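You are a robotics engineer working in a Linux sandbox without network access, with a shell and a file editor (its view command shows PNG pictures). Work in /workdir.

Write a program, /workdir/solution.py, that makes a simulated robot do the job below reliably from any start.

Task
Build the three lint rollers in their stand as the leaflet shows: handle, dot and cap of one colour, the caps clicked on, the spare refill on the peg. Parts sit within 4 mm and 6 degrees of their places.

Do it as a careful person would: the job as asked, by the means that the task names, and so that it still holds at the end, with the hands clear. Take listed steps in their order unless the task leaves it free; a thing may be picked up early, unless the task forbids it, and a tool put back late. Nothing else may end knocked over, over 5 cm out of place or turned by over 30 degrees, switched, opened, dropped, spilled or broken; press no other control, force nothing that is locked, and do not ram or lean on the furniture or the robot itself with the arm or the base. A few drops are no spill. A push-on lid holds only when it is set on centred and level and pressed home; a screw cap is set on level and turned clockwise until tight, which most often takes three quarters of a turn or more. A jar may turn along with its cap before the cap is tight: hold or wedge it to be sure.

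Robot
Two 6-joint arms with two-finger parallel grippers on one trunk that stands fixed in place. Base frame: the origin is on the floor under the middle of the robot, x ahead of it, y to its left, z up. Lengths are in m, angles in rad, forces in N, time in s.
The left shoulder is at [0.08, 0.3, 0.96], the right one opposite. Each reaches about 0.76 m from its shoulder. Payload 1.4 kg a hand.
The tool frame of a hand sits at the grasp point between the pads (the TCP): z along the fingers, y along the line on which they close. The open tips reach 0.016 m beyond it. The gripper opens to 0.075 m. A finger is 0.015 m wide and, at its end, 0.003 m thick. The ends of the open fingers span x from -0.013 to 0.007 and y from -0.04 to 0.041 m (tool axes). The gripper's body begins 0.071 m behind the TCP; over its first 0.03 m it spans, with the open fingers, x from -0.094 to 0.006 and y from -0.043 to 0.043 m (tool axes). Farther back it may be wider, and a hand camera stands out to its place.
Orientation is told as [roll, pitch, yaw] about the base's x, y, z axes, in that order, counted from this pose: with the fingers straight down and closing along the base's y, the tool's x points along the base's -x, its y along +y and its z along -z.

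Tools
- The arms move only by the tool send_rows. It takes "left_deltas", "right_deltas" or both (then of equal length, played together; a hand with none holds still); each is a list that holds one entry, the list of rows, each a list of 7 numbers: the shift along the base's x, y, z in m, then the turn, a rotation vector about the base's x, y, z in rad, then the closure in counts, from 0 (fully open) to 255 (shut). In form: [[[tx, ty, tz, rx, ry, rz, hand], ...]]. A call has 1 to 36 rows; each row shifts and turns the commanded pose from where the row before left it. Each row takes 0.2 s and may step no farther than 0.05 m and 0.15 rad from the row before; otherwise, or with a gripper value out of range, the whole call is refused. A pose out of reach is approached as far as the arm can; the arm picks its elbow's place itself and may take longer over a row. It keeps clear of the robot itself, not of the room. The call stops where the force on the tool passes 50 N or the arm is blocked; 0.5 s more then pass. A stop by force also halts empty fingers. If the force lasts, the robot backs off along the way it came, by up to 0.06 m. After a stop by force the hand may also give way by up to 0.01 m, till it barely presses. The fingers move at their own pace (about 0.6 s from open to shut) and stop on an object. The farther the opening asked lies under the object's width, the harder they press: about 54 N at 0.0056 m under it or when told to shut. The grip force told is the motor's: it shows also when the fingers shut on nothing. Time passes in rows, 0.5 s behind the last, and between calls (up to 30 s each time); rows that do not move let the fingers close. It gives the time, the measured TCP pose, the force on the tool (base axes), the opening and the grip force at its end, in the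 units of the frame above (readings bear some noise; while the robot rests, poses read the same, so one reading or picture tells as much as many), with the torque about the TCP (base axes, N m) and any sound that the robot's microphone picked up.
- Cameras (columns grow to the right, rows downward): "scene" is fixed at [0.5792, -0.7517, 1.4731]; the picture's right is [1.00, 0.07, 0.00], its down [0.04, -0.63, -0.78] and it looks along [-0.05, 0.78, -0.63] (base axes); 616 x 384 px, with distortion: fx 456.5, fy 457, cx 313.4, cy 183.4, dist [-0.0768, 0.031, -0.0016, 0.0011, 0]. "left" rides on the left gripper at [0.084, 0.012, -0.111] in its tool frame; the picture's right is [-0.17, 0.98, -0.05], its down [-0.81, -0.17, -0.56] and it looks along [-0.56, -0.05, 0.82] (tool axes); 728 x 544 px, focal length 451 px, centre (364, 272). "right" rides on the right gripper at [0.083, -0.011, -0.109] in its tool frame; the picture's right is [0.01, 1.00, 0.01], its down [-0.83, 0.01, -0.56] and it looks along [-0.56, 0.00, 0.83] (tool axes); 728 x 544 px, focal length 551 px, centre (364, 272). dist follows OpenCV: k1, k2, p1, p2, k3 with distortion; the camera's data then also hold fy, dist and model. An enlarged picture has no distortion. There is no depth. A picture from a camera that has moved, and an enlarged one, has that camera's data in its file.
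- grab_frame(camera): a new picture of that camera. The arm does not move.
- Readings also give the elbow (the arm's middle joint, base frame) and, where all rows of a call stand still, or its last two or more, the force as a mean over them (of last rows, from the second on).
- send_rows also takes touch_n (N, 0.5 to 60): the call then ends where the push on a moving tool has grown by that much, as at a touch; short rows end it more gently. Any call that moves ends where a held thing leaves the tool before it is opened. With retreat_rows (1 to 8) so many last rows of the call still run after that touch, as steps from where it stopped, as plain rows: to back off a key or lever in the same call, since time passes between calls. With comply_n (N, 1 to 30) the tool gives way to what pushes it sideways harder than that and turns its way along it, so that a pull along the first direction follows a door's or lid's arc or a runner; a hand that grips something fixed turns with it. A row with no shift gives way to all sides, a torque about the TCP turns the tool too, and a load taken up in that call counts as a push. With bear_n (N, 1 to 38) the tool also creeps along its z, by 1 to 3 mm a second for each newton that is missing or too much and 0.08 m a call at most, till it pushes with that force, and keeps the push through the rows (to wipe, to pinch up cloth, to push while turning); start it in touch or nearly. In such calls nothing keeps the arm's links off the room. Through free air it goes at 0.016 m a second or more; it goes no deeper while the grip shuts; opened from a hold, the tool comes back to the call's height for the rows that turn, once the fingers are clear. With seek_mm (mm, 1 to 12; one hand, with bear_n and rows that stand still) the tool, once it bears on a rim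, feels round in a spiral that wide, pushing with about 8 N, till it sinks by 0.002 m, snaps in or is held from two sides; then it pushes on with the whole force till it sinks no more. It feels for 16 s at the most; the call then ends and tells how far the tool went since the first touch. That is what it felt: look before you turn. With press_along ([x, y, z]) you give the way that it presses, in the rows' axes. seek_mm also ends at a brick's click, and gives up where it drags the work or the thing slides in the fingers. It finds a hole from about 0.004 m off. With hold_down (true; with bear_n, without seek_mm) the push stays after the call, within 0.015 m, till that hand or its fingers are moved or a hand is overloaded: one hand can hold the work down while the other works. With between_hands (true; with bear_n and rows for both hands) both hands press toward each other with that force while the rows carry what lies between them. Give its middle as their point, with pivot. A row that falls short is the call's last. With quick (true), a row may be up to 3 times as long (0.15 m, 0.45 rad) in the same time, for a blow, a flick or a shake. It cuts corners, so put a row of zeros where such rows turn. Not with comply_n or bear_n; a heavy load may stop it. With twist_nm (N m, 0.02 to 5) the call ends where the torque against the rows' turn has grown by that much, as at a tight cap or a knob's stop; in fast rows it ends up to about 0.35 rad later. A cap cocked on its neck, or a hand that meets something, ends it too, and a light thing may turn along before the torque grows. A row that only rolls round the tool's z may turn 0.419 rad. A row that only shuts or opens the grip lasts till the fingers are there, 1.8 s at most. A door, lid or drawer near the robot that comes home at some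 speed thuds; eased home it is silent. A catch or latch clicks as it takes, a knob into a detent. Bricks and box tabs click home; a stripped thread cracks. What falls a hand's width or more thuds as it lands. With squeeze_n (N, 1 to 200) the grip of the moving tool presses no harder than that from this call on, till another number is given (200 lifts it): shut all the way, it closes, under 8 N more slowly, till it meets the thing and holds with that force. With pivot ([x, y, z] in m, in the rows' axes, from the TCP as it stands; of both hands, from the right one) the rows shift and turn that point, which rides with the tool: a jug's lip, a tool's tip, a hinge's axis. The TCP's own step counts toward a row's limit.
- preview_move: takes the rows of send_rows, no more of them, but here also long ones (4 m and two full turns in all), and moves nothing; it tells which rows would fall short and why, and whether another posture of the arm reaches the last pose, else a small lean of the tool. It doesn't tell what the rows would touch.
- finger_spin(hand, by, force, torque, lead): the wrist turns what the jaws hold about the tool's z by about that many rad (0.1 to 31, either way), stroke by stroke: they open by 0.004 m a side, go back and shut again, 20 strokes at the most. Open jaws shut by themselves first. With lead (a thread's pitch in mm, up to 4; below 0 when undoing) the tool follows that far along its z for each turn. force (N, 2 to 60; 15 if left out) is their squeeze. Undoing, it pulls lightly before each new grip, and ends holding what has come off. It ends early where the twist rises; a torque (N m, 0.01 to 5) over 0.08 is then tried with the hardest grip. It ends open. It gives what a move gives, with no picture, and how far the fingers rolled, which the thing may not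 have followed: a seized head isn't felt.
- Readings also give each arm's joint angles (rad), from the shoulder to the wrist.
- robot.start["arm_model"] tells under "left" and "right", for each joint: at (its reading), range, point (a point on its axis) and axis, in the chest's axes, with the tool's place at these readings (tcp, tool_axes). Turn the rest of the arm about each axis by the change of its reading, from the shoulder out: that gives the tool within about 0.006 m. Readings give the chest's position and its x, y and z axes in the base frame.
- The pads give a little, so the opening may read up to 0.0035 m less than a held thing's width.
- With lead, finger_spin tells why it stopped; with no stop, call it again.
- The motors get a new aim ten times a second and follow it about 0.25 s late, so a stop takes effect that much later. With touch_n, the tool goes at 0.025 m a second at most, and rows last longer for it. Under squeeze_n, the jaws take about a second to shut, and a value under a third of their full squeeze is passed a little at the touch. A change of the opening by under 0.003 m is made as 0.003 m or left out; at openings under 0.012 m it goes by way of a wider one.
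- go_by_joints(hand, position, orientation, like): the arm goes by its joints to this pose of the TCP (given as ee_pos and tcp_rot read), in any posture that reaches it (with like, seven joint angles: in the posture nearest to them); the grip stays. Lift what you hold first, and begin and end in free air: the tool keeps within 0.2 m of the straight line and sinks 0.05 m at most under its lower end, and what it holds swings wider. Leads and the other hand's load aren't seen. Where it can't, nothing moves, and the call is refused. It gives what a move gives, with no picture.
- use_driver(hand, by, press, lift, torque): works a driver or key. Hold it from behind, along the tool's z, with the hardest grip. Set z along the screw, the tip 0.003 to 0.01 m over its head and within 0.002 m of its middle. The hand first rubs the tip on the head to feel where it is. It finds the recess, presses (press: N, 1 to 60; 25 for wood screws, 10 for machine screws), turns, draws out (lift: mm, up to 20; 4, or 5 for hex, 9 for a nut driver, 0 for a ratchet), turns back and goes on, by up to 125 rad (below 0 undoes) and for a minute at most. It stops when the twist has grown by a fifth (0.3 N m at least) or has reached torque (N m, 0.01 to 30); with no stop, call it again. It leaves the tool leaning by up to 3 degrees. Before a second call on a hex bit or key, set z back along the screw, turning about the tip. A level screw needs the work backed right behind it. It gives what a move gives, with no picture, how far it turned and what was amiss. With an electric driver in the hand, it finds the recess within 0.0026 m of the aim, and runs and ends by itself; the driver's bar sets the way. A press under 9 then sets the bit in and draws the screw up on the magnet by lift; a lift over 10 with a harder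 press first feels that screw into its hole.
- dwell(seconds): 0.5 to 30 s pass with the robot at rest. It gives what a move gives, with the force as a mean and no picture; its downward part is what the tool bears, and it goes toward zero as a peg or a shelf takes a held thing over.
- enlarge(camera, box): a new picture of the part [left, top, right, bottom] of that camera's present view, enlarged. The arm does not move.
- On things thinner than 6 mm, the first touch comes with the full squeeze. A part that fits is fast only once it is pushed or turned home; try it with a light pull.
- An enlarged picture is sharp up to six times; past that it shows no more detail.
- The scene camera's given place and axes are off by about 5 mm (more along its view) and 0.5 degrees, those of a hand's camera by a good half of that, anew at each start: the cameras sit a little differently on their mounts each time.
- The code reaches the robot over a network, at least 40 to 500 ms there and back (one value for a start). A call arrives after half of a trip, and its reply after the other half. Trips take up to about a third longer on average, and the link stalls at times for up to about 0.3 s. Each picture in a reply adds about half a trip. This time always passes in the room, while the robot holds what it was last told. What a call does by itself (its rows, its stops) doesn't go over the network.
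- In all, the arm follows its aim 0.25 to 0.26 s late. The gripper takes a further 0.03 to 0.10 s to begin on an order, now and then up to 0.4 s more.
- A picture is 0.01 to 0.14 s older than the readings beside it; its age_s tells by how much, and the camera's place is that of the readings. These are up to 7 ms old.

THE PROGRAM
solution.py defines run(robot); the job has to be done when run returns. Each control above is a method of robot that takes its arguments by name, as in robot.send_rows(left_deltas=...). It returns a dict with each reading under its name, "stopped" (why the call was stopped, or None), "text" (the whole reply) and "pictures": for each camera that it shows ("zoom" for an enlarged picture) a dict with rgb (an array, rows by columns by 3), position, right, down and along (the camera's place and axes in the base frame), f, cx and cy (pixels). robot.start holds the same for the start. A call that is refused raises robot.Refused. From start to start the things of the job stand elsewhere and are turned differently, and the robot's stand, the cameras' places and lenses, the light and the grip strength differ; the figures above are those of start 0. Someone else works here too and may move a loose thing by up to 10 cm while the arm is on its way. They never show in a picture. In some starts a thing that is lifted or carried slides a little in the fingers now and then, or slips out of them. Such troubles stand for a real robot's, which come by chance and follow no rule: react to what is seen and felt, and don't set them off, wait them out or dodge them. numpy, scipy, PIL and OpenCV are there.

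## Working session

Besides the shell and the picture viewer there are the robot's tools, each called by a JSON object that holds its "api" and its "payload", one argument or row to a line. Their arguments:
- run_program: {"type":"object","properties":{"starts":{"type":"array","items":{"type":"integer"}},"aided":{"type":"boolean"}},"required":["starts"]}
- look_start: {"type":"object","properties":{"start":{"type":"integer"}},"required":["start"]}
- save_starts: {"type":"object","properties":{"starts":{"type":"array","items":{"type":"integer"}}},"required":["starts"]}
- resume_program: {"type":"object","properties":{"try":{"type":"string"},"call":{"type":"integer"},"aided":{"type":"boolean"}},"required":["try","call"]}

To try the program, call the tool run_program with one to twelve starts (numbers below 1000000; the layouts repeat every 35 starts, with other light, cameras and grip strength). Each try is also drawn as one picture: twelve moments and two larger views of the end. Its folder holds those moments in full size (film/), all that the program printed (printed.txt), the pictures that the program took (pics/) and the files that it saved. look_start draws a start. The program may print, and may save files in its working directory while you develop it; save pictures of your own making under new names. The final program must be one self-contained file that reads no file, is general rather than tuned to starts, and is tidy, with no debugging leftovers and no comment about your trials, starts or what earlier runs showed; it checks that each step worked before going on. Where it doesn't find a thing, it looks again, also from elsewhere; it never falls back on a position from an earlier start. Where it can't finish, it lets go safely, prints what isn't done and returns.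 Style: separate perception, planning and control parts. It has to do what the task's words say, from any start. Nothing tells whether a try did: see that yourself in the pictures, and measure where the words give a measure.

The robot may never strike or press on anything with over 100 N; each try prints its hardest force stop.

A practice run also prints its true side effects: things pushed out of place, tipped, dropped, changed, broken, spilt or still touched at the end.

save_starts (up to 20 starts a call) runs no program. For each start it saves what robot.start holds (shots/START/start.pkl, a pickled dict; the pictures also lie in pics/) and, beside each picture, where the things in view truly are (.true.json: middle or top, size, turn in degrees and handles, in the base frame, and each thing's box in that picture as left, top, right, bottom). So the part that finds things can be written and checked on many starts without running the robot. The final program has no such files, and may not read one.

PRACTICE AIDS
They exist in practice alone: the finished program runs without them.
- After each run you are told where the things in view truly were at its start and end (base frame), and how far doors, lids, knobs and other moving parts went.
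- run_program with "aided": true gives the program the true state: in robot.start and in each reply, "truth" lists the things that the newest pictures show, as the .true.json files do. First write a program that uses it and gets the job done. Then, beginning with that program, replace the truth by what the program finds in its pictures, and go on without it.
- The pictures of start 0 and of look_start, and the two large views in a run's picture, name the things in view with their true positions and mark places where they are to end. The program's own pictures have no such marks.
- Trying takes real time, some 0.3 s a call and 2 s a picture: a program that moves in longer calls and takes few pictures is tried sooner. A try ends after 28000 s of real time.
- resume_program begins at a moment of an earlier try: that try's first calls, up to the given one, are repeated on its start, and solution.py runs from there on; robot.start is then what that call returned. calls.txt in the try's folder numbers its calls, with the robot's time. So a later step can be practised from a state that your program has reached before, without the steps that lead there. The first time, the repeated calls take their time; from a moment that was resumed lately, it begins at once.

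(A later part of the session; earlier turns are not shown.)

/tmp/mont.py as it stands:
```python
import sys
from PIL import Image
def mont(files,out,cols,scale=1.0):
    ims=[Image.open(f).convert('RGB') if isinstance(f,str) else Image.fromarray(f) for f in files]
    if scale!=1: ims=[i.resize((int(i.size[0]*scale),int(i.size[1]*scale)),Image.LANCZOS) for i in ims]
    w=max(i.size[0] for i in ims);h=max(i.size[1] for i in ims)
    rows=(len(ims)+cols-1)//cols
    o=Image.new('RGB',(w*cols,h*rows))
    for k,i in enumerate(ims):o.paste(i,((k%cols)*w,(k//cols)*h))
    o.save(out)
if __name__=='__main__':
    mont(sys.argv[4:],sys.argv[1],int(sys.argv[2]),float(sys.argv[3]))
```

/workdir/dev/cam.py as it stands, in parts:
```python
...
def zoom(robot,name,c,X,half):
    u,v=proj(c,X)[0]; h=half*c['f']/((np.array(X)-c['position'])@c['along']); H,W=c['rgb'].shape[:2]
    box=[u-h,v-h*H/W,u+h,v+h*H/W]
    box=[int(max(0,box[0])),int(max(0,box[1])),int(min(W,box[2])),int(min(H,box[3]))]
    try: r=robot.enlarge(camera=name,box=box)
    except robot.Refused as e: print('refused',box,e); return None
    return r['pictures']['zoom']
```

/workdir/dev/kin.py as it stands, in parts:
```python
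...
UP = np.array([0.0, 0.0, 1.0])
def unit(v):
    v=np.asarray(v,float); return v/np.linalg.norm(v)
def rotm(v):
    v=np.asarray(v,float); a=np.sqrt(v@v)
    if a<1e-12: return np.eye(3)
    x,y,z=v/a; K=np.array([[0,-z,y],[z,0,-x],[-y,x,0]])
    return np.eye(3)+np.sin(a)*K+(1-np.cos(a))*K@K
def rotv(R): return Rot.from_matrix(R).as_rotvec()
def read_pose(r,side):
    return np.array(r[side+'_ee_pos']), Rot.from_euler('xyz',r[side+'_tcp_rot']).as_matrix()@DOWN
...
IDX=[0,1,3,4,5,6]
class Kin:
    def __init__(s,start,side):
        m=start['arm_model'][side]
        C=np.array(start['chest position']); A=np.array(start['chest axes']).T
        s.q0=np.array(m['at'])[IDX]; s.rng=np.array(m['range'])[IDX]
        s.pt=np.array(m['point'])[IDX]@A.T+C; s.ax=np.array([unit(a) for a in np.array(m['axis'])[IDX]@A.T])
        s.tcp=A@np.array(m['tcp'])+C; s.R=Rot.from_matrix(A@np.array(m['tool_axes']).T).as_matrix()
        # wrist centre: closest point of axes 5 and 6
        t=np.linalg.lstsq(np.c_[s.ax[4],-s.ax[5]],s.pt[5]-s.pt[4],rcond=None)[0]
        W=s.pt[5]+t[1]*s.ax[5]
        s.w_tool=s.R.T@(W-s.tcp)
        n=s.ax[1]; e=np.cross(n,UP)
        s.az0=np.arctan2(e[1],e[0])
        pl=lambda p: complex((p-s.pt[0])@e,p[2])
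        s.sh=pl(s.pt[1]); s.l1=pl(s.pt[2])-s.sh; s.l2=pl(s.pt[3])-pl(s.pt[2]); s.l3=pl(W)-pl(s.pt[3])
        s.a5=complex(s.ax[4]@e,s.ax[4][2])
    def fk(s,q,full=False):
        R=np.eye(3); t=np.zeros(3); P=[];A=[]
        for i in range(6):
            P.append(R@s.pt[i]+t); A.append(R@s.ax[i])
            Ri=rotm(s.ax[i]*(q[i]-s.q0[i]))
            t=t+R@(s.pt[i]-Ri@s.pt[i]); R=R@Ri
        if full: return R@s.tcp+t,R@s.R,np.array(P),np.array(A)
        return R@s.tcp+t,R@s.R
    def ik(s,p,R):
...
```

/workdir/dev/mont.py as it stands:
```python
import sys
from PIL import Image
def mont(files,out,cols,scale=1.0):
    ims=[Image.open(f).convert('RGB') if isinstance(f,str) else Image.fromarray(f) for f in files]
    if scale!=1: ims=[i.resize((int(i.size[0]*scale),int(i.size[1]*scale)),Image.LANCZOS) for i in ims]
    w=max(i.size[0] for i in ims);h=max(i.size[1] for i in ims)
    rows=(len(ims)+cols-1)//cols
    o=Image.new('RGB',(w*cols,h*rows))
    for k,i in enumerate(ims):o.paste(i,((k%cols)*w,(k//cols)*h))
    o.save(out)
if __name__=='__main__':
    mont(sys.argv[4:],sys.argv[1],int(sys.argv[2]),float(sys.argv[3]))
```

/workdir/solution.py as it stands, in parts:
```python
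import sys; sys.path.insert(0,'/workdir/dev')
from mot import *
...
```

View /tmp/a.png

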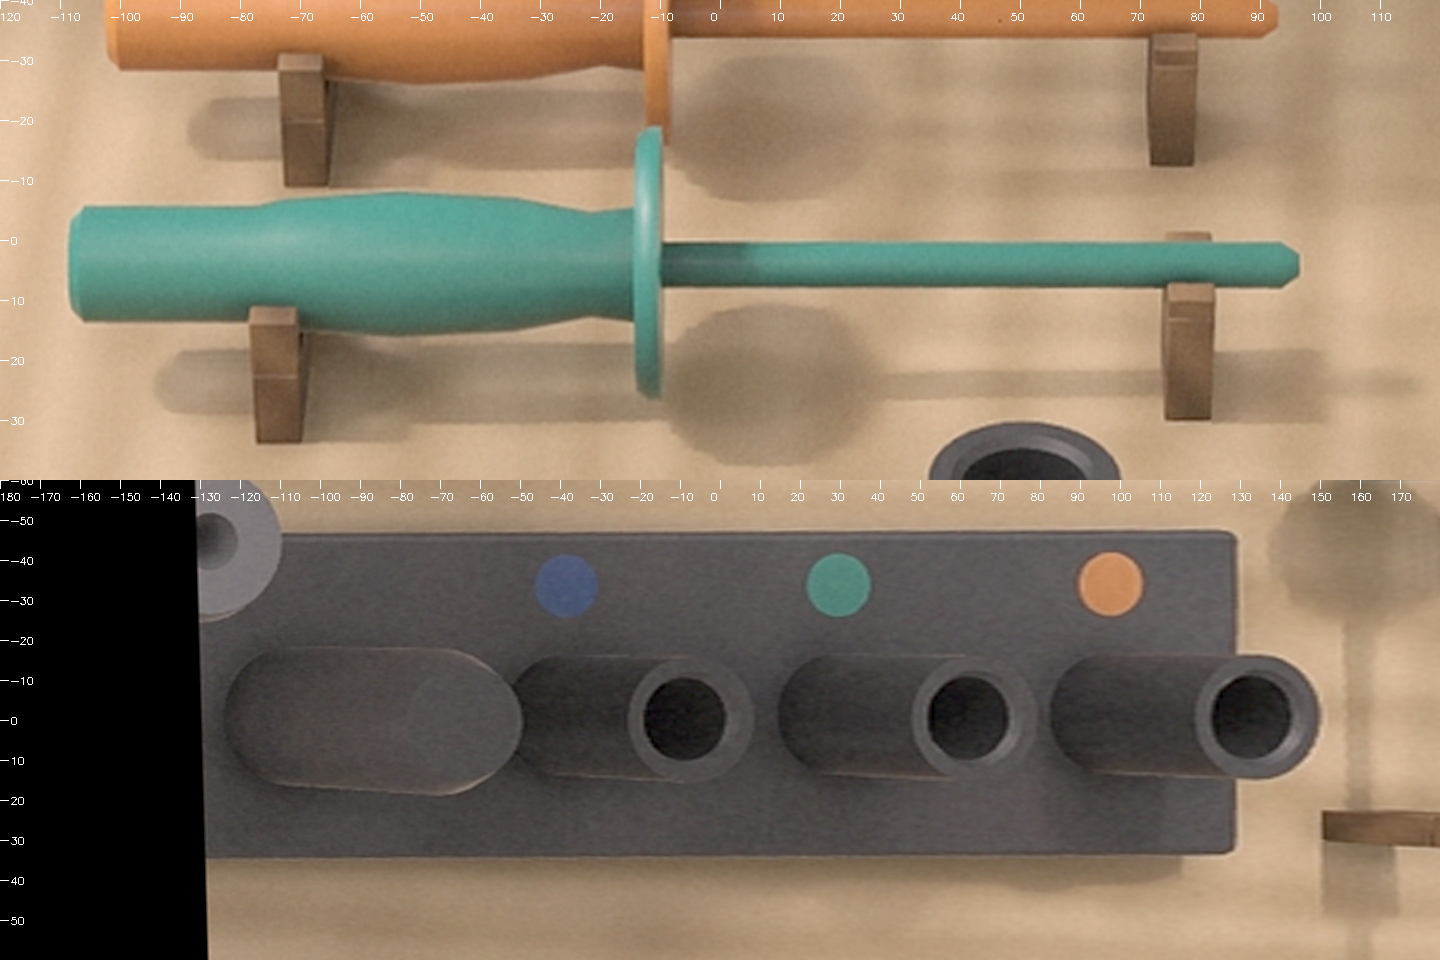

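```bash
cd /workdir && cat > dev/vis0.py <<'EOF'
import numpy as np, cv2
from kin import *
def frame(a):
    a=unit(a); x=unit(np.cross([0,1,0] if abs(a[1])<.9 else [1,0,0],a)); return np.c_[x,np.cross(a,x),a]
class Lathe:
    def __init__(s,prof,creases=(),at=(0,0,0),closed=False):
        s.v=np.array(prof,float)/1000; s.creases=creases; s.at=np.array(at,float)/1000
        d=np.diff(s.v,axis=0); s.len=np.hypot(*d.T); s.n=np.c_[d[:,1],-d[:,0]]/s.len[:,None]
    def contour(s,eye,step):
        """points, tangents, outward normals, crease flag, id"""
        c=eye-s.at; cr=max(np.hypot(c[0],c[1]),1e-6); a0=np.arctan2(c[1],c[0]); out=[]
        def add(r,z,phi,t,n,crease,i,w):
            e=np.c_[np.cos(phi+a0),np.sin(phi+a0),0*phi]
            T=np.cross(UP,e) if t is None else t[0]*e+t[1]*UP
            out.append(np.c_[s.at+e*np.reshape(r,(-1,1))+UP*np.reshape(z,(-1,1)),T,n[0]*e+n[1]*UP,crease+0*phi,i+0*phi,w+0*phi])
        for i,(n,l) in enumerate(zip(s.n,s.len)):
            k=int(l/step+.3)
            if n[0]>.3 and k:
                cs=(s.v[i,0]-n[1]*(c[2]-s.v[i,1])/n[0])/cr
                if abs(cs)<1:
                    w=(np.arange(k)+.5)/k; v=s.v[i]+w[:,None]*(s.v[i+1]-s.v[i])
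                    for sg in(1,-1): add(v[:,0],v[:,1],np.full(k,sg*np.arccos(cs)),(-n[1],n[0]),n,0,i,w)
        for i in range(1,len(s.v)-1):
            r,z=s.v[i]; k=max(8,int(2*np.pi*r/step)); phi=(np.arange(k)+.5)*2*np.pi/k
            f=[n[0]*(cr*np.cos(phi)-r)+n[1]*(c[2]-z)>0 for n in s.n[i-1:i+1]]
            convex=s.n[i-1,0]*s.n[i,1]-s.n[i-1,1]*s.n[i,0]>0
            keep=((f[0]!=f[1])&convex)|(f[0]&f[1]&(i in s.creases))
            if keep.any(): add(r,z,phi[keep],None,unit(s.n[i-1]+s.n[i]),(f[0]&f[1])[keep],i,0)
        return np.vstack(out)
    def hides(s,eye,X):
        o=eye-s.at; d=X-eye; (r0,z0),(r1,z1)=s.v[:-1].T,s.v[1:].T
        z1=np.where(abs(z1-z0)<1e-6,z0+1e-6,z1); k=(r1-r0)/(z1-z0)
        g=r0+k*(o[2]-z0); h=k*d[:,2:]
        A=(d[:,:2]**2).sum(1)[:,None]-h*h; B=(d[:,:2]@o[:2])[:,None]-g*h; C=o[:2]@o[:2]-g*g
        D=B*B-A*C; q=np.sqrt(np.maximum(D,0)); hit=np.zeros(len(X),bool)
        for sg in(1,-1):
            t=(-B+sg*q)/A; w=(o[2]+t*d[:,2:]-z0)/(z1-z0)
            hit|=((D>0)&(t>0)&(t<1)&(w>=0)&(w<=1)).any(1)
        return hit
HANDLE=[Lathe([(0,0),(7.3,0),(9.3,2),(9.3,30),(10.2,34),(11.7,53),(10.7,71),(8.6,85),(9.3,92),(21.3,92),(22.5,93.5),(22.5,96.5),(3.7,96.5),(3.7,197),(1.8,200),(0,200)],at=(0,0,-100))]
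DRUM=[Lathe([(4.5,2),(6.5,0),(16.7,0),(16.7,96),(6.5,96),(4.5,94),(4.5,2)],creases=(2,3),at=(0,0,-48))]
REFILL=[Lathe([(18,48),(18,0),(21.8,0),(21.8,96),(18,96),(18,48)],creases=(1,4),at=(0,0,-48))]
CAP=[Lathe([(0,0),(20,0),(20,2),(11,2.5),(11,14),(9.6,15.3),(0,15.3)],at=(0,0,-7.65))]
def stand(pitch=66.5,off=6.5,dot=-26,plate=12,top=37,peg=-99.75):
    S=[]
    for y in(1.5*pitch,.5*pitch,-.5*pitch):
        S.append(Lathe([(0,plate),(14.7,plate),(14.7,top),(12,top),(9.9,top-2),(9.9,plate)],creases=(2,4),at=(off,y,0)))
    for y in(1.5*pitch,.5*pitch,-.5*pitch):
        S.append(Lathe([(0,plate),(7.8,plate),(7.8,plate+.3),(0,plate+.3)],at=(dot,y,0)))
    S.append(Lathe([(0,plate),(16.6,plate),(16.6,44),(13.5,54),(0,54)],at=(off,peg,0)))
    return S
STAND=stand()
class Body:
    def __init__(s,name,shape,p,R,scale): s.name=name;s.shape=shape;s.p=np.array(p,float);s.R=R;s.s=scale
class Pic:
    def __init__(s,c):
        s.rgb=c['rgb']; s.p=np.array(c['position'],float); s.R=Rot.from_matrix(np.c_[c['right'],c['down'],c['along']]).as_matrix()
        s.f,s.c=c['f'],np.array([c['cx'],c['cy']])-.5
        if c.get('dist') is not None:
            K=np.array([[s.f,0,s.c[0]],[0,c['fy'],s.c[1]],[0,0,1]]); K2=K.copy(); K2[1,1]=s.f
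            s.rgb=cv2.undistort(s.rgb,K,np.array(c['dist']),None,K2)
        s.h,s.w=s.rgb.shape[:2]; s.img=cv2.GaussianBlur(s.rgb.astype(np.float32),(0,0),.7); s.fields={}
    def project(s,X):
        Y=(X-s.p)@s.R; return s.f*Y[...,:2]/np.maximum(Y[...,2:],1e-3)+s.c,Y[...,2]
    def field(s,level):
        if level not in s.fields:
            im=np.log(s.img+25)
            for _ in range(level): im=cv2.pyrDown(im)
            im=im-.6*im.mean(2,keepdims=True)
            gx,gy=cv2.Scharr(im,-1,1,0)/32,cv2.Scharr(im,-1,0,1)/32
            a,b,c=(gx*gx).sum(2),(gy*gy).sum(2),(gx*gy).sum(2)
            s.fields[level]=np.dstack([a-b,2*c])/(a+b+.018**2)[...,None]
        return s.fields[level]
def sample(im,uv):
    uv=uv.astype(np.float32); return cv2.remap(im,uv,None,cv2.INTER_LINEAR,borderMode=cv2.BORDER_CONSTANT)
def hand_hides(eye,X,width,grow=.004):
    """eye, X in the tool frame"""
    hit=np.zeros(len(X),bool); d=X-eye; w=width/2
    solids=[[(1,0,0,.008),(-1,0,0,.095),(0,1,0,.045),(0,-1,0,.045),(0,0,1,-.062),(0,0,-1,.1)]]
    for sg in(1,-1):
        solids.append([(1,0,0,.006),(0,0,1,.016),(0,0,-1,.071),(-.76,0,.65,.0145),(0,-sg,0,-w),(0,.955*sg,.297,.955*(w+.003)+.297*.016)])
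    for S in solids:
        S=np.array(S); num=S[:,3]+grow-S[:,:3]@eye; den=d@S[:,:3].T+1e-12; t=num/den
        hit|=np.maximum(np.where(den<0,t,0).max(1),0)<np.minimum(np.where(den>0,t,1).min(1),1)
    return hit
def outline(pic,b,bodies,hand=None,px=5):
    eye=b.R.T@(pic.p-b.p)/b.s; step=max(.0012,px*np.linalg.norm(eye)/pic.f)
    Cs=[l.contour(eye,step) for l in b.shape]; part=np.concatenate([np.full(len(c),i) for i,c in enumerate(Cs)]); C=np.vstack(Cs)
    X=b.p+b.s*C[:,:3]@b.R.T; T=C[:,3:6]@b.R.T; N=C[:,6:9]@b.R.T
    uv,z=pic.project(X); ok=(z>.03)&(uv[:,0]>4)&(uv[:,1]>4)&(uv[:,0]<pic.w-5)&(uv[:,1]<pic.h-5)
    if ok.sum()<5: return None
    Y=X+.0002*N
    for o in bodies:
        for l in o.shape: ok&=~l.hides(o.R.T@(pic.p-o.p)/o.s,(Y-o.p)@o.R/o.s)
    if hand is not None: ok&=~hand_hides(hand[1].T@(pic.p-hand[0]),(X-hand[0])@hand[1],hand[2])
    if ok.sum()<5: return None
    X,T,N,uv,z,C,part=X[ok],T[ok],N[ok],uv[ok],z[ok],C[ok],part[ok]
    D=(pic.f*pic.R.T[None,:2]-(uv-pic.c)[:,:,None]*pic.R[:,2])/z[:,None,None]
    t=np.einsum('nij,nj->ni',D,T); n=np.c_[t[:,1],-t[:,0]]/np.linalg.norm(t,axis=1)[:,None]
    n*=np.where((np.einsum('nij,nj->ni',D,N)*n).sum(1)<0,-1,1)[:,None]
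    return dict(X=X,uv=uv,n=n,D=D,z=z,C=C,part=part)
def edges(pic,uv,n,reach):
    o=np.arange(-np.ceil(reach)-2,np.ceil(reach)+2.1,.5); t=np.c_[-n[:,1],n[:,0]]
    P=sum(sample(pic.img,uv[:,None]+o[None,:,None]*n[:,None]+k*t[:,None]) for k in(-1.5,0,1.5))/3
    g=P[:,2:]-P[:,:-2]; g=np.linalg.norm(g-.5*g.mean(2,keepdims=True),axis=2); o=o[2:-2]
    a,b,c=g[:,:-2],g[:,1:-1],g[:,2:]; peak=(b>=a)&(b>c)
    pos=o+.25*(a-c)/np.minimum(a-2*b+c,-1e-6); st=b/(P[:,2:-2].mean(2)+25)
    sc=peak*st/(st+.06)*np.exp(-.5*(o/reach)**2*2); k=sc.argmax(1); i=np.arange(len(k))
    return np.where(peak[i,k],pos[i,k],0),np.where(peak[i,k],st[i,k],0)
def bodies_from_truth(T):
    B=[]; s=[t['size'][2] for t in T if 'handle' in t['name']][0]/.2
    for t in T:
        n=t['name']; c=np.array(t['centre']); y=np.radians(t.get('yaw',0))
        if 'handle' in n: B.append(Body(n,HANDLE,c,frame([-np.sin(y),np.cos(y),0]),s))
        elif n=='roller stand': B.append(Body(n,STAND,[c[0],c[1],t['foot_top_z'][0]],rotm([0,0,y+np.pi/2]),s))
        elif t.get('tilt',1)==0:
            for k,sh in(('drum',DRUM),('refill',REFILL),('cap',CAP)):
                if k in n: B.append(Body(n,sh,c,np.eye(3),s))
    return B
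def camJ(pic,o): return np.concatenate([-o['D'],np.cross(o['D'],(o['X']-pic.p)[:,None])],axis=2)
def cat(L): 
    L=[l for l in L if l]; return {k:np.concatenate([l[k] for l in L]) for k in L[0]}
def draw(pic,outs,k=1):
    im=cv2.resize(pic.rgb,None,fx=k,fy=k,interpolation=cv2.INTER_CUBIC)
    for o in outs:
        if o:
            for u in o['uv']: cv2.circle(im,tuple(np.round(((u+.5)*k-.5)*16).astype(int)),14,(255,0,255),-1,cv2.LINE_AA,4)
    return im
EOF
cat > dev/an1.py <<'EOF'
import sys,pickle,time; sys.path.insert(0,'/workdir/dev')
from vis0 import *
from mont import mont
rng=np.random.default_rng(0)
for run in sys.argv[1:]:
    st,log=pickle.load(open(f'/workdir/runs/{run}/log.pkl','rb'))
    T=[]
    for L in log:
        for t in L['truth']:
            if not any(t['name']==u['name'] and np.allclose(t['centre'],u['centre'],atol=.003) for u in T): T.append(t)
    B=bodies_from_truth(T); ims=[]; res=[]
    for L in log:
        pic=Pic(L['pic']); p0,R0=pic.p.copy(),pic.R.copy(); tp,tR=read_pose(L['r'],L['side'])
        def outs():
            dR=pic.R@R0.T
            return [outline(pic,b,B,(pic.p+dR@(tp-p0),dR@tR,.075)) for b in B]
        def move(x): pic.p=pic.p+x[:3]; pic.R=rotm(x[3:])@pic.R
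        sg=np.array([.005]*3+[.035]*3)
        for level,k,N in((3,1,8000),(2,.4,4000),(2,.2,3000),(1,.1,3000)):
            o=cat(outs()); J=camJ(pic,o); x=rng.normal(size=(N,6))*sg*k*np.r_[[1/k**.5]*3,1,1,1]*rng.uniform(.3,1.2,(N,1)); x[0]=0
            if k<1:
                m=o['X'].mean(0)-pic.p; x[:,3:]-=np.cross(m,x[:,:3])/(m@m)
            uv=o['uv']+np.einsum('mij,nj->nmi',J,x); F=sample(pic.field(level),uv/2**level); n=o['n']
            sc=(F*np.c_[n[:,0]**2-n[:,1]**2,2*n[:,0]*n[:,1]]).sum(2).mean(1); move(x[sc.argmax()])
        for reach in(5,4,3,2,2,1.5):
            o=cat(outs()); J=np.einsum('mi,mij->mj',o['n'],camJ(pic,o)); d,s_=edges(pic,o['uv'],o['n'],reach); x=np.zeros(6)
            for it in range(4):
                w=s_/(s_+.03)/(1+((d-J@x)/(.3*reach))**2)
                x=np.linalg.solve(J.T@(J*w[:,None])+np.diag(.1/sg**2),J.T@(w*d))
            move(x)
        good=np.mean((abs(d)<1.2)&(s_>.015))
        res.append((pic.p,pic.R,good,len(d)))
        print(run,L['side'],len(d),'%.2f'%good,np.round((pic.p-p0)*1000,1),np.round(np.degrees(rotv(pic.R@R0.T)),2)) if len(res)%6==0 or good<.6 else 0
        ims.append(draw(pic,outs()))
    pickle.dump((B,res),open(f'/workdir/runs/{run}/fit.pkl','wb'))
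    mont(ims[0:3]+ims[24:27],'/tmp/a.png',3,.85)
EOF
time python3 dev/an1.py 004_start3 004_start5 004_start0
```

```text
004_start3 left 536 0.70 [ 4.4  6.9 -1.9] [ 0.69 -2.57 -4.55]
004_start3 left 766 0.74 [-6.7  3.9 -2.4] [ 1.33 -1.75 -4.07]
004_start3 left 517 0.57 [ 0.5  6.2 -1.3] [ 0.55 -3.38 -4.46]
004_start3 left 561 0.74 [-0.9  1.5 -1.6] [ 0.23 -2.46 -4.07]
004_start3 left 510 0.63 [-6.7  6.  -1.8] [ 1.66 -1.91 -4.53]
004_start3 right 614 0.84 [ 2.7 -3.9 -7.3] [ 2.44 -1.08  1.33]
004_start3 right 666 0.84 [ 4.6 -4.9 -4.5] [ 2.2  -1.32  1.13]
004_start3 right 550 0.80 [ 5.6 -6.6 -3.8] [1.58 0.92 1.3 ]
004_start3 right 399 0.88 [ 1.5 -4.7 -4.8] [ 2.44 -0.47  1.1 ]
004_start5 left 332 0.79 [-0.6 -1.2  0.6] [ 0.62 -2.03 -1.57]
004_start5 left 486 0.86 [-3.6  0.6 -5. ] [ 0.56 -2.17 -1.77]
004_start5 left 573 0.79 [ 0.8  1.  -3.5] [-0.37 -2.03 -1.82]
004_start5 left 30 1.00 [ 15.6 -18.6  -7.9] [ 1.27 -0.82 -1.97]
004_start5 right 688 0.74 [-4.3 -5.8 -1.1] [ 1.45  2.31 -1.2 ]
004_start5 right 507 0.80 [-3.5 -6.2 -2.2] [ 1.55  2.8  -1.07]
004_start5 right 445 0.86 [-1.6 -8.1 -2.2] [-0.75  2.12 -1.82]
004_start5 right 690 0.58 [-5.6 -2.  -1. ] [ 1.95  1.65 -1.46]
004_start5 right 343 0.90 [-0.  -8.3 -0.8] [-0.04  3.27 -1.04]
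004_start0 left 554 0.77 [ 2.8  1.  -2. ] [-0.18 -0.49  0.05]
004_start0 left 827 0.78 [-0.4  4.3 -0. ] [ 0.24 -0.03  0.3 ]
004_start0 left 627 0.81 [ 1.5  3.8 -2.3] [-0.06 -0.36  0.3 ]
004_start0 left 436 0.74 [-1.1  3.2 -2.4] [ 0.07 -0.32 -0.28]
004_start0 right 729 0.58 [-1.5  1.2  0.9] [ 0.47 -2.11  2.5 ]
004_start0 right 808 0.69 [-1.  -2.7 -1.1] [-1.08 -3.05  2.55]
004_start0 right 712 0.77 [ 0.9 -5.2  0.6] [-1.56 -3.66  1.96]
004_start0 right 578 0.76 [-5.9  3.5 -1.1] [-0.12 -2.25  1.67]
004_start0 right 688 0.59 [-0.7 -0.7  1.3] [-0.54 -3.49  2.42]
004_start0 right 462 0.81 [ 3.8 -0.8  7.9] [-0.71 -3.46  2.4 ]
real	1m49.424s
user	1m45.242s
sys	0m8.564s
```

View /tmp/a.png

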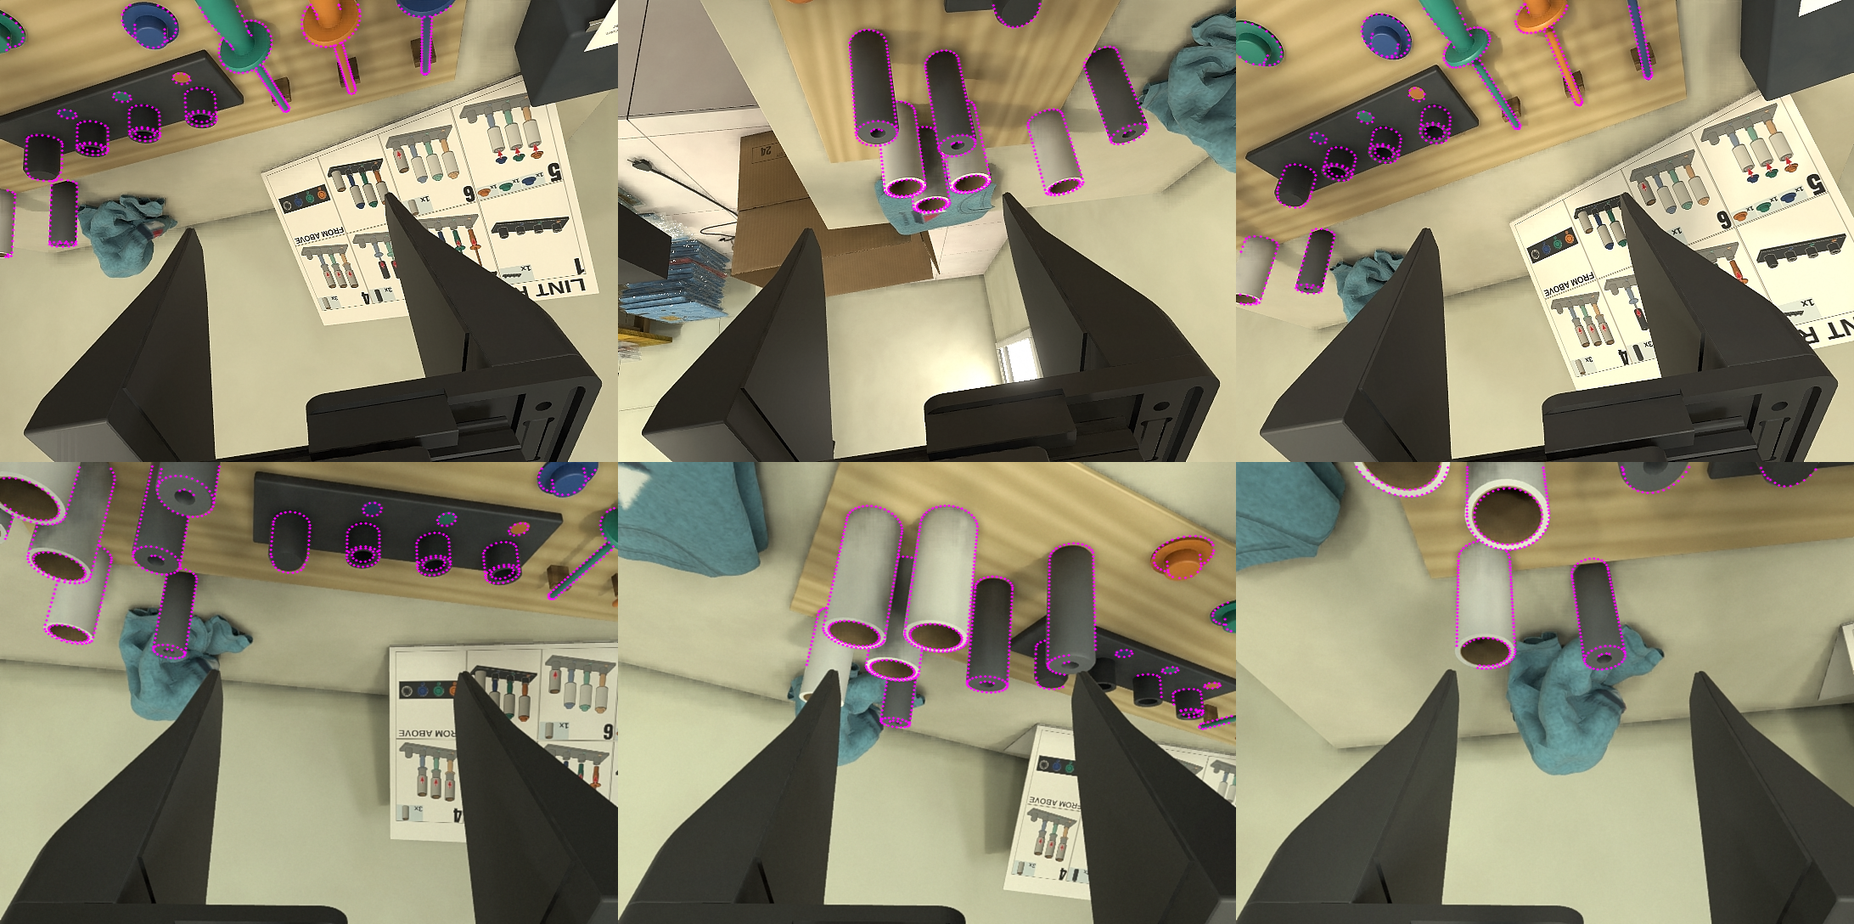

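```bash
cd /workdir && cat > dev/an2.py <<'EOF'
import sys,pickle,time; sys.path.insert(0,'/workdir/dev')
from vis0 import *
import scipy.sparse as sp
np.set_printoptions(suppress=True,linewidth=200)
par=dict(hb=9.3,hm=11.7,hm2=10.7,hn=8.6,fl=22.5,fz0=92,fz1=96.5,rod=3.7,dr=16.7,dl=48,dh=4.5,dc=6.5,rr=21.8,ri=18,rl=48,cr=20,ct=2,ck=11,ch=15.3,pitch=66.5,off=6.5,dot=-26,plate=12,top=37,peg=-99.75,so=14.7,si=9.9,sc=2,dotr=7.8,pr=16.6,pz=44,pt=13.5,ph=54)
names=list(par)
def shapes(v):
    g=dict(zip(names,v)); globals().update({'_'+k:x for k,x in g.items()})
    H=[Lathe([(0,0),(_hb-2,0),(_hb,2),(_hb,30),(_hb+.9,34),(_hm,53),(_hm2,71),(_hn,85),(9.3,_fz0),(_fl-1.2,_fz0),(_fl,_fz0+1.5),(_fl,_fz1),(_rod,_fz1),(_rod,197),(1.8,200),(0,200)],at=(0,0,-100))]
    D=[Lathe([(_dh,2-_dl),(_dc,-_dl),(_dr,-_dl),(_dr,_dl),(_dc,_dl),(_dh,_dl-2),(_dh,2-_dl)],creases=(1,2,3,4))]
    R=[Lathe([(_ri,0),(_ri,-_rl),(_rr,-_rl),(_rr,_rl),(_ri,_rl),(_ri,0)],creases=(1,4))]
    C=[Lathe([(0,0),(_cr,0),(_cr,_ct),(_ck,_ct+.5),(_ck,_ch-1.3),(_ck-1.4,_ch),(0,_ch)],at=(0,0,-7.65))]
    S=[Lathe([(0,_plate),(_so,_plate),(_so,_top),(_si+2,_top),(_si,_top-_sc),(_si,_plate)],creases=(2,4),at=(_off,y*_pitch,0)) for y in(1.5,.5,-.5)]
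    S+=[Lathe([(0,_plate),(_dotr,_plate),(_dotr,_plate+.3),(0,_plate+.3)],at=(_dot,y*_pitch,0)) for y in(1.5,.5,-.5)]
    S.append(Lathe([(0,_plate),(_pr,_plate),(_pr,_pz),(_pt,_ph),(0,_ph)],at=(_off,_peg,0)))
    return dict(handle=H,drum=D,refill=R,cap=C,stand=S)
v=np.array(list(par.values()),float); NP=len(v); S0=shapes(v)
dS=[shapes(v+np.eye(NP)[i]) for i in range(NP)]
dV={k:[(np.stack([d[k][j].v-l.v for d in dS],-1),np.stack([d[k][j].at-l.at for d in dS],-1)) for j,l in enumerate(S0[k])] for k in S0}
runs=sys.argv[1:]; data=[]; n=NP
for run in runs:
    st,log=pickle.load(open(f'/workdir/runs/{run}/log.pkl','rb')); B,res=pickle.load(open(f'/workdir/runs/{run}/fit.pkl','rb'))
    si=n; n+=1
    for b in B: b.i=n; n+=6; b.kind=b.name.split()[-1]; b.p0=b.p.copy(); b.R0=b.R.copy(); b.s0=b.s
    pics=[]
    for L,r in zip(log,res):
        if r[3]<250: continue
        pic=Pic(L['pic']); pic.p0,pic.R0=pic.p,pic.R; pic.p,pic.R=r[:2]; pic.L=L; pic.i=n; n+=6; pics.append(pic)
    data.append((st,B,pics,si))
for reach in(4,3,2.5,2,1.5,1.5):
    S=shapes(v); H=np.zeros((n,n)); g=np.zeros(n); H[:NP,:NP]+=np.eye(NP)*5; H[names.index('off'),names.index('off')]+=0; ds=[]
    for st,B,pics,si in data:
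        H[si,si]+=1/.001**2; g[si]+=(B[0].s0-B[0].s)/.001**2
        for b in B:
            b.shape=S[b.kind]; sg=np.array([.0003]*3+([.01]*3 if b.kind=='handle' else [.0005,.0005,.005]))
            H[b.i:b.i+6,b.i:b.i+6]+=np.diag(1/sg**2); g[b.i:b.i+6]+=np.r_[b.p0-b.p,rotv(b.R0@b.R.T)]/sg**2
        for pic in pics:
            tp,tR=read_pose(pic.L['r'],pic.L['side']); dR=pic.R@pic.R0.T; pic.H=np.zeros((6,6))
            for b in B:
                o=outline(pic,b,B,(pic.p+dR@(tp-pic.p0),dR@tR,.075))
                if not o: continue
                d,s_=edges(pic,o['uv'],o['n'],reach); G=np.einsum('mi,mij->mj',o['n'],o['D']); r=o['X']-b.p
                Jp=np.zeros((len(d),NP)); Gl=G@b.R*b.s
                for j,l in enumerate(b.shape):
                    m=o['part']==j; C=o['C'][m]; e=(C[:,:3]-l.at)*[1,1,0]; e/=np.linalg.norm(e,axis=1)[:,None]+1e-12
                    i=C[:,10].astype(int); w=C[:,11][:,None,None]; dv=dV[b.kind][j][0][i]*(1-w)+dV[b.kind][j][0][i+1]*w
                    Jp[m]=(Gl[m]*e).sum(1)[:,None]*dv[:,0]+Gl[m][:,2:]*dv[:,1]+Gl[m]@dV[b.kind][j][1]
                J=np.c_[Jp,(G*r).sum(1)/b.s,G,np.cross(r,G),-G,-np.cross(o['X']-pic.p,G)]
                ix=np.r_[0:NP,si,b.i:b.i+6,pic.i:pic.i+6]; w=s_/(s_+.05)/(1+(d/(.4*reach))**2)
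                h=J.T@(J*w[:,None]); H[np.ix_(ix,ix)]+=h; g[ix]+=J.T@(w*d); ds.append(d[s_>.03]); pic.H+=h[-6:,-6:]
    x=np.linalg.solve(H,g); v+=x[:NP]
    for st,B,pics,si in data:
        for o in B+pics: o.p=o.p+x[o.i:o.i+3]; o.R=rotm(x[o.i+3:o.i+6])@o.R
        for b in B: b.s+=x[si]
    print(reach,np.median(abs(np.concatenate(ds))),[d[1][0].s for d in data])
print(dict(zip(names,np.round(v,2).tolist())))
out=[]
for st,B,pics,si in data:
    out.append(({k:x for k,x in st.items() if k!='pictures'},[dict(p=p.p,R=p.R,p0=p.p0,R0=p.R0,H=p.H,side=p.L['side'],r=p.L['r'],cmd=p.L['cmd']) for p in pics]))
pickle.dump(out,open('/workdir/dev/ba.pkl','wb'))
EOF
time python3 dev/an2.py 004_start0 004_start3 004_start5
cat > dev/an3.py <<'EOF'
import sys,pickle; sys.path.insert(0,'/workdir/dev')
from kin import *
np.set_printoptions(suppress=True,linewidth=200,precision=2)
import matplotlib; matplotlib.use('Agg'); import matplotlib.pyplot as plt
EOF
python3 dev/an3.py
```

```text
4 0.6338086500763893 [np.float64(1.0188152530224108), np.float64(1.0037595669565733), np.float64(0.9594226954455669)]
3 0.3439228683710098 [np.float64(1.0188203239914306), np.float64(1.0039006713493628), np.float64(0.9598808682669812)]
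2.5 0.24748730659484863 [np.float64(1.0188574040719538), np.float64(1.0041916365748484), np.float64(0.9601438212102682)]
2 0.16877640783786774 [np.float64(1.0189870886963195), np.float64(1.0042318254079894), np.float64(0.9601770025020425)]
1.5 0.14879270642995834 [np.float64(1.019144969678569), np.float64(1.0043179925103431), np.float64(0.9602565892183769)]
1.5 0.14280834794044495 [np.float64(1.0191689209792836), np.float64(1.0043097367192861), np.float64(0.9602476806858975)]
{'hb': 9.51, 'hm': 11.67, 'hm2': 10.83, 'hn': 8.89, 'fl': 22.18, 'fz0': 92.38, 'fz1': 96.22, 'rod': 3.64, 'dr': 17.41, 'dl': 46.67, 'dh': 4.13, 'dc': 5.81, 'rr': 22.59, 'ri': 18.38, 'rl': 48.09, 'cr': 21.02, 'ct': 2.69, 'ck': 12.02, 'ch': 15.6, 'pitch': 67.34, 'off': 4.76, 'dot': -26.87, 'plate': 11.18, 'top': 40.01, 'peg': -101.03, 'so': 14.72, 'si': 9.61, 'sc': 1.29, 'dotr': 7.54, 'pr': 16.91, 'pz': 47.05, 'pt': 13.48, 'ph': 53.31}
real	0m32.666s
user	0m31.744s
sys	0m0.798s
Traceback (most recent call last):
  File "/workdir/dev/an3.py", line 4, in <module>
    import matplotlib; matplotlib.use('Agg'); import matplotlib.pyplot as plt
    ^^^^^^^^^^^^^^^^^
ModuleNotFoundError: No module named 'matplotlib'
```

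```bash
cd /workdir && cat > dev/an3.py <<'EOF'
import sys,pickle; sys.path.insert(0,'/workdir/dev')
from kin import *
np.set_printoptions(suppress=True,linewidth=200,precision=2)
D=pickle.load(open('/workdir/dev/ba.pkl','rb'))
def feats(k,p,side,which):
    q=np.array(p['r'][side+'_joint angles'])[IDX]; tp,tR,P,A=k.fk(q,True)
    J=np.r_[np.cross(A,p['p0']-P).T,A.T]
    qc=k.ik(*p['cmd'])
    masses=[(1.5,(P[1]+P[2])/2,1),(1.0,(P[2]+P[3])/2,2),(.47,P[4],3),(.4,P[5],4),(.7,tp+tR@[-.044,0,-.09],5)]
    tau=np.array([sum(A[j]@np.cross(c-P[j],[0,0,-9.81*m]) for m,c,l in masses if l>=j) for j in range(6)])
    M=np.zeros((6,6)); M[:3,:3]=tR;M[3:,3:]=tR
    F={'mount':(M,[.003]*3+[.006]*3),'off':(J,[.04]*6),'sag':(J*tau,[1e-4,.005,.005,.02,.05,.01]),'gain':(J*(q-[0,.5,1.7,.8,1.57,0]),[.02]*6),
       'play':(J*np.sign(tau),[.01]*6),'fric':(J*(qc-q),[1]*6),'base':(np.block([[np.eye(3),np.cross(np.eye(3),p['p0']-P[0]).T],[np.zeros((3,3)),np.eye(3)]]),[.003]*3+[.01]*3),
       'mount2':(M,[.01]*3+[.05]*3),'sin':(J*np.sin(q),[.02]*6),'cos':(J*np.cos(q),[.02]*6)}
    return np.hstack([F[w][0] for w in which]),np.concatenate([F[w][1] for w in which]),J,tau,q,qc
for which in (['mount','off'],['mount2','off'],['mount','off','sag'],['mount','off','sag','base'],['mount','off','sag','gain'],['mount','off','sag','play'],['mount','off','sag','fric']):
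  print(which)
  for st,pics in D:
    for side in('left','right'):
        k=Kin(st,side); ps=[p for p in pics if p['side']==side]
        Fs=[feats(k,p,side,which) for p in ps]; sg=Fs[0][1]
        E=np.array([np.r_[p['p']-p['p0'],rotv(p['R']@p['R0'].T)] for p in ps]); w=np.array([1/.001]*3+[1/.004]*3)
        A=np.vstack([f[0]*w[:,None] for f in Fs]); x=np.linalg.solve(A.T@A+np.diag(1/sg**2),A.T@(E*w).ravel())
        r=E-np.array([f[0]@x for f in Fs]); rq=np.array([np.linalg.solve(f[2],e) for f,e in zip(Fs,r)])
        print('  ',side[0],len(ps),r[:,:3].std(0)*1000,np.degrees(r[:,3:].std(0)),np.degrees(rq.std(0)),*(['\n      ',x[:3]*1000,np.degrees(x[3:])] if which[-1] in('play',) else []))
EOF
python3 dev/an3.py
```

```text
['mount', 'off']
   l 24 [0.62 0.75 0.58] [0.14 0.09 0.19] [0.19 0.1  0.22 0.17 0.18 0.1 ]
   r 24 [1.13 2.36 2.07] [0.24 0.13 0.12] [0.35 0.63 1.23 0.78 0.33 0.3 ]
   l 24 [0.89 1.84 1.19] [0.27 0.11 0.2 ] [0.34 0.4  0.51 0.34 0.39 0.24]
   r 24 [0.75 1.23 1.33] [0.22 0.1  0.11] [0.26 0.33 0.74 0.49 0.28 0.2 ]
   l 19 [0.68 1.51 1.19] [0.29 0.09 0.18] [0.29 0.33 0.55 0.39 0.38 0.17]
   r 23 [0.67 1.53 1.32] [0.21 0.16 0.12] [0.21 0.28 0.61 0.44 0.14 0.21]
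['mount2', 'off']
   l 24 [0.62 0.75 0.58] [0.14 0.08 0.19] [0.19 0.1  0.23 0.17 0.18 0.1 ]
   r 24 [1.14 2.36 2.06] [0.24 0.12 0.12] [0.35 0.63 1.23 0.78 0.33 0.3 ]
   l 24 [0.9  1.85 1.19] [0.27 0.11 0.2 ] [0.34 0.41 0.51 0.34 0.39 0.24]
   r 24 [0.74 1.24 1.32] [0.22 0.1  0.11] [0.26 0.32 0.72 0.48 0.29 0.2 ]
   l 19 [0.69 1.51 1.19] [0.29 0.09 0.18] [0.29 0.33 0.56 0.39 0.38 0.17]
   r 23 [0.68 1.52 1.31] [0.22 0.16 0.12] [0.21 0.29 0.61 0.44 0.14 0.21]
['mount', 'off', 'sag']
   l 24 [0.54 0.77 0.42] [0.14 0.06 0.19] [0.19 0.08 0.17 0.11 0.19 0.09]
   r 24 [1.21 2.42 1.09] [0.21 0.16 0.12] [0.36 0.65 1.07 0.63 0.33 0.31]
   l 24 [0.85 1.91 0.91] [0.27 0.1  0.2 ] [0.35 0.41 0.46 0.27 0.4  0.24]
   r 24 [0.79 1.27 0.79] [0.19 0.1  0.11] [0.27 0.35 0.62 0.38 0.29 0.2 ]
   l 19 [0.67 1.58 0.78] [0.28 0.11 0.17] [0.29 0.35 0.5  0.33 0.38 0.17]
   r 23 [0.54 1.5  1.13] [0.2  0.16 0.13] [0.21 0.29 0.59 0.46 0.14 0.2 ]
['mount', 'off', 'sag', 'base']
   l 24 [0.44 0.72 0.3 ] [0.06 0.05 0.18] [0.17 0.08 0.15 0.12 0.1  0.06]
   r 24 [0.41 0.53 0.35] [0.04 0.06 0.13] [0.12 0.19 0.36 0.22 0.05 0.08]
   l 24 [0.47 0.63 0.24] [0.07 0.06 0.17] [0.14 0.06 0.09 0.08 0.12 0.11]
   r 24 [0.34 0.58 0.3 ] [0.06 0.05 0.12] [0.13 0.13 0.23 0.16 0.07 0.06]
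   l 19 [0.41 0.68 0.3 ] [0.06 0.07 0.16] [0.14 0.1  0.19 0.15 0.12 0.08]
   r 23 [0.22 0.62 0.47] [0.08 0.11 0.14] [0.12 0.12 0.28 0.15 0.09 0.08]
['mount', 'off', 'sag', 'gain']
   l 24 [0.56 0.76 0.4 ] [0.14 0.06 0.18] [0.2  0.09 0.16 0.11 0.18 0.09]
   r 24 [1.36 2.08 1.06] [0.2  0.16 0.21] [0.29 0.64 1.05 0.62 0.33 0.33]
   l 24 [0.98 1.59 0.87] [0.26 0.11 0.25] [0.28 0.4  0.44 0.27 0.39 0.24]
   r 24 [0.63 1.08 0.84] [0.18 0.11 0.15] [0.22 0.35 0.65 0.41 0.28 0.2 ]
   l 19 [0.77 1.35 0.75] [0.27 0.12 0.21] [0.25 0.33 0.47 0.3  0.37 0.17]
   r 23 [0.64 0.95 1.07] [0.21 0.13 0.15] [0.13 0.32 0.61 0.45 0.14 0.22]
['mount', 'off', 'sag', 'play']
   l 24 [0.54 0.77 0.42] [0.13 0.06 0.19] [0.19 0.08 0.17 0.11 0.18 0.09] 
       [-1.32  1.55 -0.12] [-0.49 -0.05 -0.05 -0.06 -0.69  0.19 -0.5  -0.15 -0.03  0.    0.04  0.06  0.33  0.77  0.    0.   -0.04  0.01 -0.03 -0.03  0.  ]
   r 24 [1.2  2.4  1.08] [0.21 0.15 0.13] [0.35 0.65 1.07 0.63 0.33 0.3 ] 
       [ 4.23  3.77 -1.37] [ 0.19 -0.35 -0.19  0.41 -1.77  3.12 -2.26  0.26 -2.19  0.    0.09 -0.4   0.7   0.71  0.    0.   -0.11  0.2  -0.14  0.05 -0.16]
   l 24 [0.85 1.91 0.91] [0.27 0.1  0.2 ] [0.35 0.41 0.46 0.27 0.39 0.24] 
       [ 2.93 -2.44 -2.22] [-0.23 -0.27  0.16  0.59 -1.19  1.64 -1.79 -0.07 -3.97  0.    0.05 -0.13  0.4   0.45  0.    0.   -0.07  0.1  -0.11 -0.03  0.25]
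   r 24 [0.78 1.27 0.79] [0.19 0.1  0.1 ] [0.27 0.35 0.62 0.38 0.29 0.2 ] 
       [ 1.73 -1.29  2.32] [-0.16 -0.44  0.02 -0.79 -1.15  1.65 -1.11 -2.4  -0.68  0.    0.06 -0.17  0.62  0.18 -0.    0.   -0.07  0.1  -0.07  0.05  0.04]
   l 19 [0.67 1.58 0.78] [0.28 0.11 0.17] [0.29 0.35 0.5  0.33 0.38 0.17] 
       [ 0.98 -2.63 -1.63] [-0.15 -0.09  0.11  0.55 -1.38  1.65 -1.96  0.65 -1.52  0.    0.06 -0.09  0.42  0.41  0.    0.   -0.09  0.1  -0.12 -0.04 -0.09]
   r 23 [0.54 1.48 1.12] [0.2  0.16 0.12] [0.21 0.3  0.6  0.47 0.16 0.2 ] 
       [ 2.76 -5.13 -1.4 ] [-0.32  0.13  0.17 -0.64  0.3  -2.6   1.34 -0.75  1.12  0.    0.02  0.45  0.06 -0.77  0.    0.    0.02 -0.16  0.08  0.15 -0.07]
['mount', 'off', 'sag', 'fric']
   l 24 [0.41 0.64 0.39] [0.13 0.05 0.09] [0.16 0.08 0.16 0.1  0.17 0.08]
   r 24 [1.19 2.39 1.05] [0.21 0.17 0.13] [0.35 0.66 1.09 0.67 0.33 0.31]
   l 24 [0.75 1.92 0.86] [0.27 0.1  0.14] [0.36 0.4  0.45 0.27 0.38 0.22]
   r 24 [0.77 1.26 0.72] [0.19 0.1  0.09] [0.27 0.32 0.54 0.33 0.28 0.19]
   l 19 [0.56 1.54 0.74] [0.28 0.1  0.09] [0.29 0.34 0.49 0.32 0.36 0.15]
   r 23 [0.78 1.07 1.1 ] [0.19 0.16 0.11] [0.14 0.37 0.74 0.55 0.14 0.2 ]
```

```bash
cd /workdir && python3 - <<'EOF'
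s=open('dev/an3.py').read()
s=s.replace("'mount2':","'dir':(J*np.sign(qc-q),[.003]*6),'mount2':")
s=s[:s.index('for which in')]+"for which in (['mount','off','base','dir'],['mount','off','sag','base','gain','dir'],['mount','off','sag','base','dir']):\n"+s[s.index("  print(which)"):]
s=s.replace("""['\\n      ',x[:3]*1000,np.degrees(x[3:])] if which[-1] in('play',)""","""['\\n    mount',x[:3]*1000,np.degrees(x[3:6]),'off',np.degrees(x[6:12]),'sag',np.degrees(x[12:18]),'\\n    base',x[18:21]*1000,np.degrees(x[21:24]),'dir',np.degrees(x[24:])] if len(which)==5""")
open('dev/an3.py','w').write(s)
EOF
python3 dev/an3.py
```

```text
['mount', 'off', 'base', 'dir']
   l 24 [0.37 0.69 0.42] [0.05 0.07 0.13] [0.14 0.08 0.13 0.12 0.08 0.06]
   r 24 [0.38 0.51 0.54] [0.08 0.09 0.12] [0.11 0.25 0.44 0.29 0.08 0.05]
   l 24 [0.45 0.5  0.31] [0.05 0.08 0.09] [0.11 0.09 0.1  0.09 0.09 0.06]
   r 24 [0.34 0.47 0.42] [0.07 0.09 0.1 ] [0.09 0.12 0.17 0.15 0.08 0.06]
   l 19 [0.37 0.54 0.45] [0.07 0.06 0.09] [0.11 0.06 0.11 0.1  0.1  0.08]
   r 23 [0.3  0.41 0.49] [0.1  0.14 0.08] [0.09 0.12 0.19 0.18 0.09 0.07]
['mount', 'off', 'sag', 'base', 'gain', 'dir']
   l 24 [0.32 0.61 0.27] [0.03 0.04 0.12] [0.13 0.06 0.11 0.09 0.05 0.04]
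   r 24 [0.36 0.48 0.34] [0.03 0.06 0.09] [0.1  0.21 0.42 0.25 0.05 0.05]
   l 24 [0.38 0.48 0.22] [0.04 0.05 0.08] [0.11 0.05 0.07 0.07 0.08 0.07]
   r 24 [0.3  0.43 0.25] [0.04 0.05 0.08] [0.09 0.1  0.17 0.13 0.04 0.05]
   l 19 [0.28 0.45 0.25] [0.05 0.05 0.07] [0.09 0.07 0.12 0.09 0.07 0.05]
   r 23 [0.24 0.35 0.37] [0.07 0.09 0.08] [0.08 0.1  0.2  0.14 0.06 0.06]
['mount', 'off', 'sag', 'base', 'dir']
   l 24 [0.3  0.65 0.27] [0.04 0.05 0.13] [0.14 0.07 0.13 0.1  0.06 0.05] 
    mount [-1.57  1.83 -0.09] [-0.5  -0.01 -0.06] off [-0.06 -0.34  0.05 -0.43 -0.45  0.09] sag [0.   0.05 0.06 0.33 0.45 0.  ] 
    base [ 0.22  0.7  -0.87] [ 0.1  -0.54  0.  ] dir [-0.1  -0.03 -0.02 -0.03 -0.08 -0.03]
   r 24 [0.4  0.49 0.34] [0.03 0.06 0.11] [0.11 0.2  0.38 0.23 0.05 0.07] 
    mount [ 0.96  1.1  -1.21] [-0.    0.04 -0.11] off [-0.2  -0.14  0.78 -2.8   0.03 -2.92] sag [ 0.    0.04 -0.04  0.35  0.81  0.  ] 
    base [-9.06  3.23  0.98] [ 0.06 -0.66 -0.01] dir [-0.06  0.   -0.   -0.01 -0.    0.  ]
   l 24 [0.38 0.49 0.22] [0.05 0.05 0.08] [0.11 0.05 0.08 0.07 0.09 0.07] 
    mount [ 1.12 -0.27 -1.39] [ 0.05 -0.12  0.11] off [-0.14  0.06  0.08 -1.62 -0.67 -4.57] sag [ 0.    0.04  0.02  0.26 -0.28  0.  ] 
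    base [-5.42 -2.15 -1.27] [ 0.21 -0.99  0.01] dir [-0.11 -0.01 -0.01 -0.01 -0.11 -0.08]
   r 24 [0.32 0.44 0.26] [0.05 0.05 0.09] [0.09 0.11 0.19 0.14 0.05 0.05] 
    mount [-0.61 -1.23  2.42] [-0.13 -0.13  0.02] off [-0.73  0.06  0.05 -0.8  -2.59 -0.63] sag [ 0.    0.04  0.    0.3   0.58 -0.  ] 
    base [-3.   -2.27 -2.29] [ 0.13 -0.84 -0.05] dir [-0.09 -0.01 -0.01 -0.01 -0.04 -0.01]
   l 19 [0.27 0.48 0.27] [0.04 0.07 0.08] [0.09 0.09 0.17 0.13 0.08 0.05] 
    mount [-0.18 -0.55 -0.75] [ 0.1  -0.05  0.06] off [-0.01 -0.04  0.33 -1.9   0.18 -1.95] sag [0.   0.05 0.04 0.35 0.4  0.  ] 
    base [-4.45 -2.05 -0.56] [-0.05 -1.09  0.  ] dir [-0.12 -0.03  0.   -0.01 -0.08 -0.07]
   r 23 [0.26 0.36 0.38] [0.06 0.1  0.08] [0.08 0.1  0.19 0.14 0.06 0.06] 
    mount [ 4.88 -4.4  -2.26] [-0.34  0.25  0.15] off [-0.39  0.04 -0.05  1.53 -0.92  1.58] sag [0.   0.05 0.05 0.28 0.73 0.  ] 
    base [ 6.76 -0.98 -2.22] [ 0.02 -0.81 -0.02] dir [-0.13 -0.06 -0.01 -0.02 -0.06 -0.04]
```

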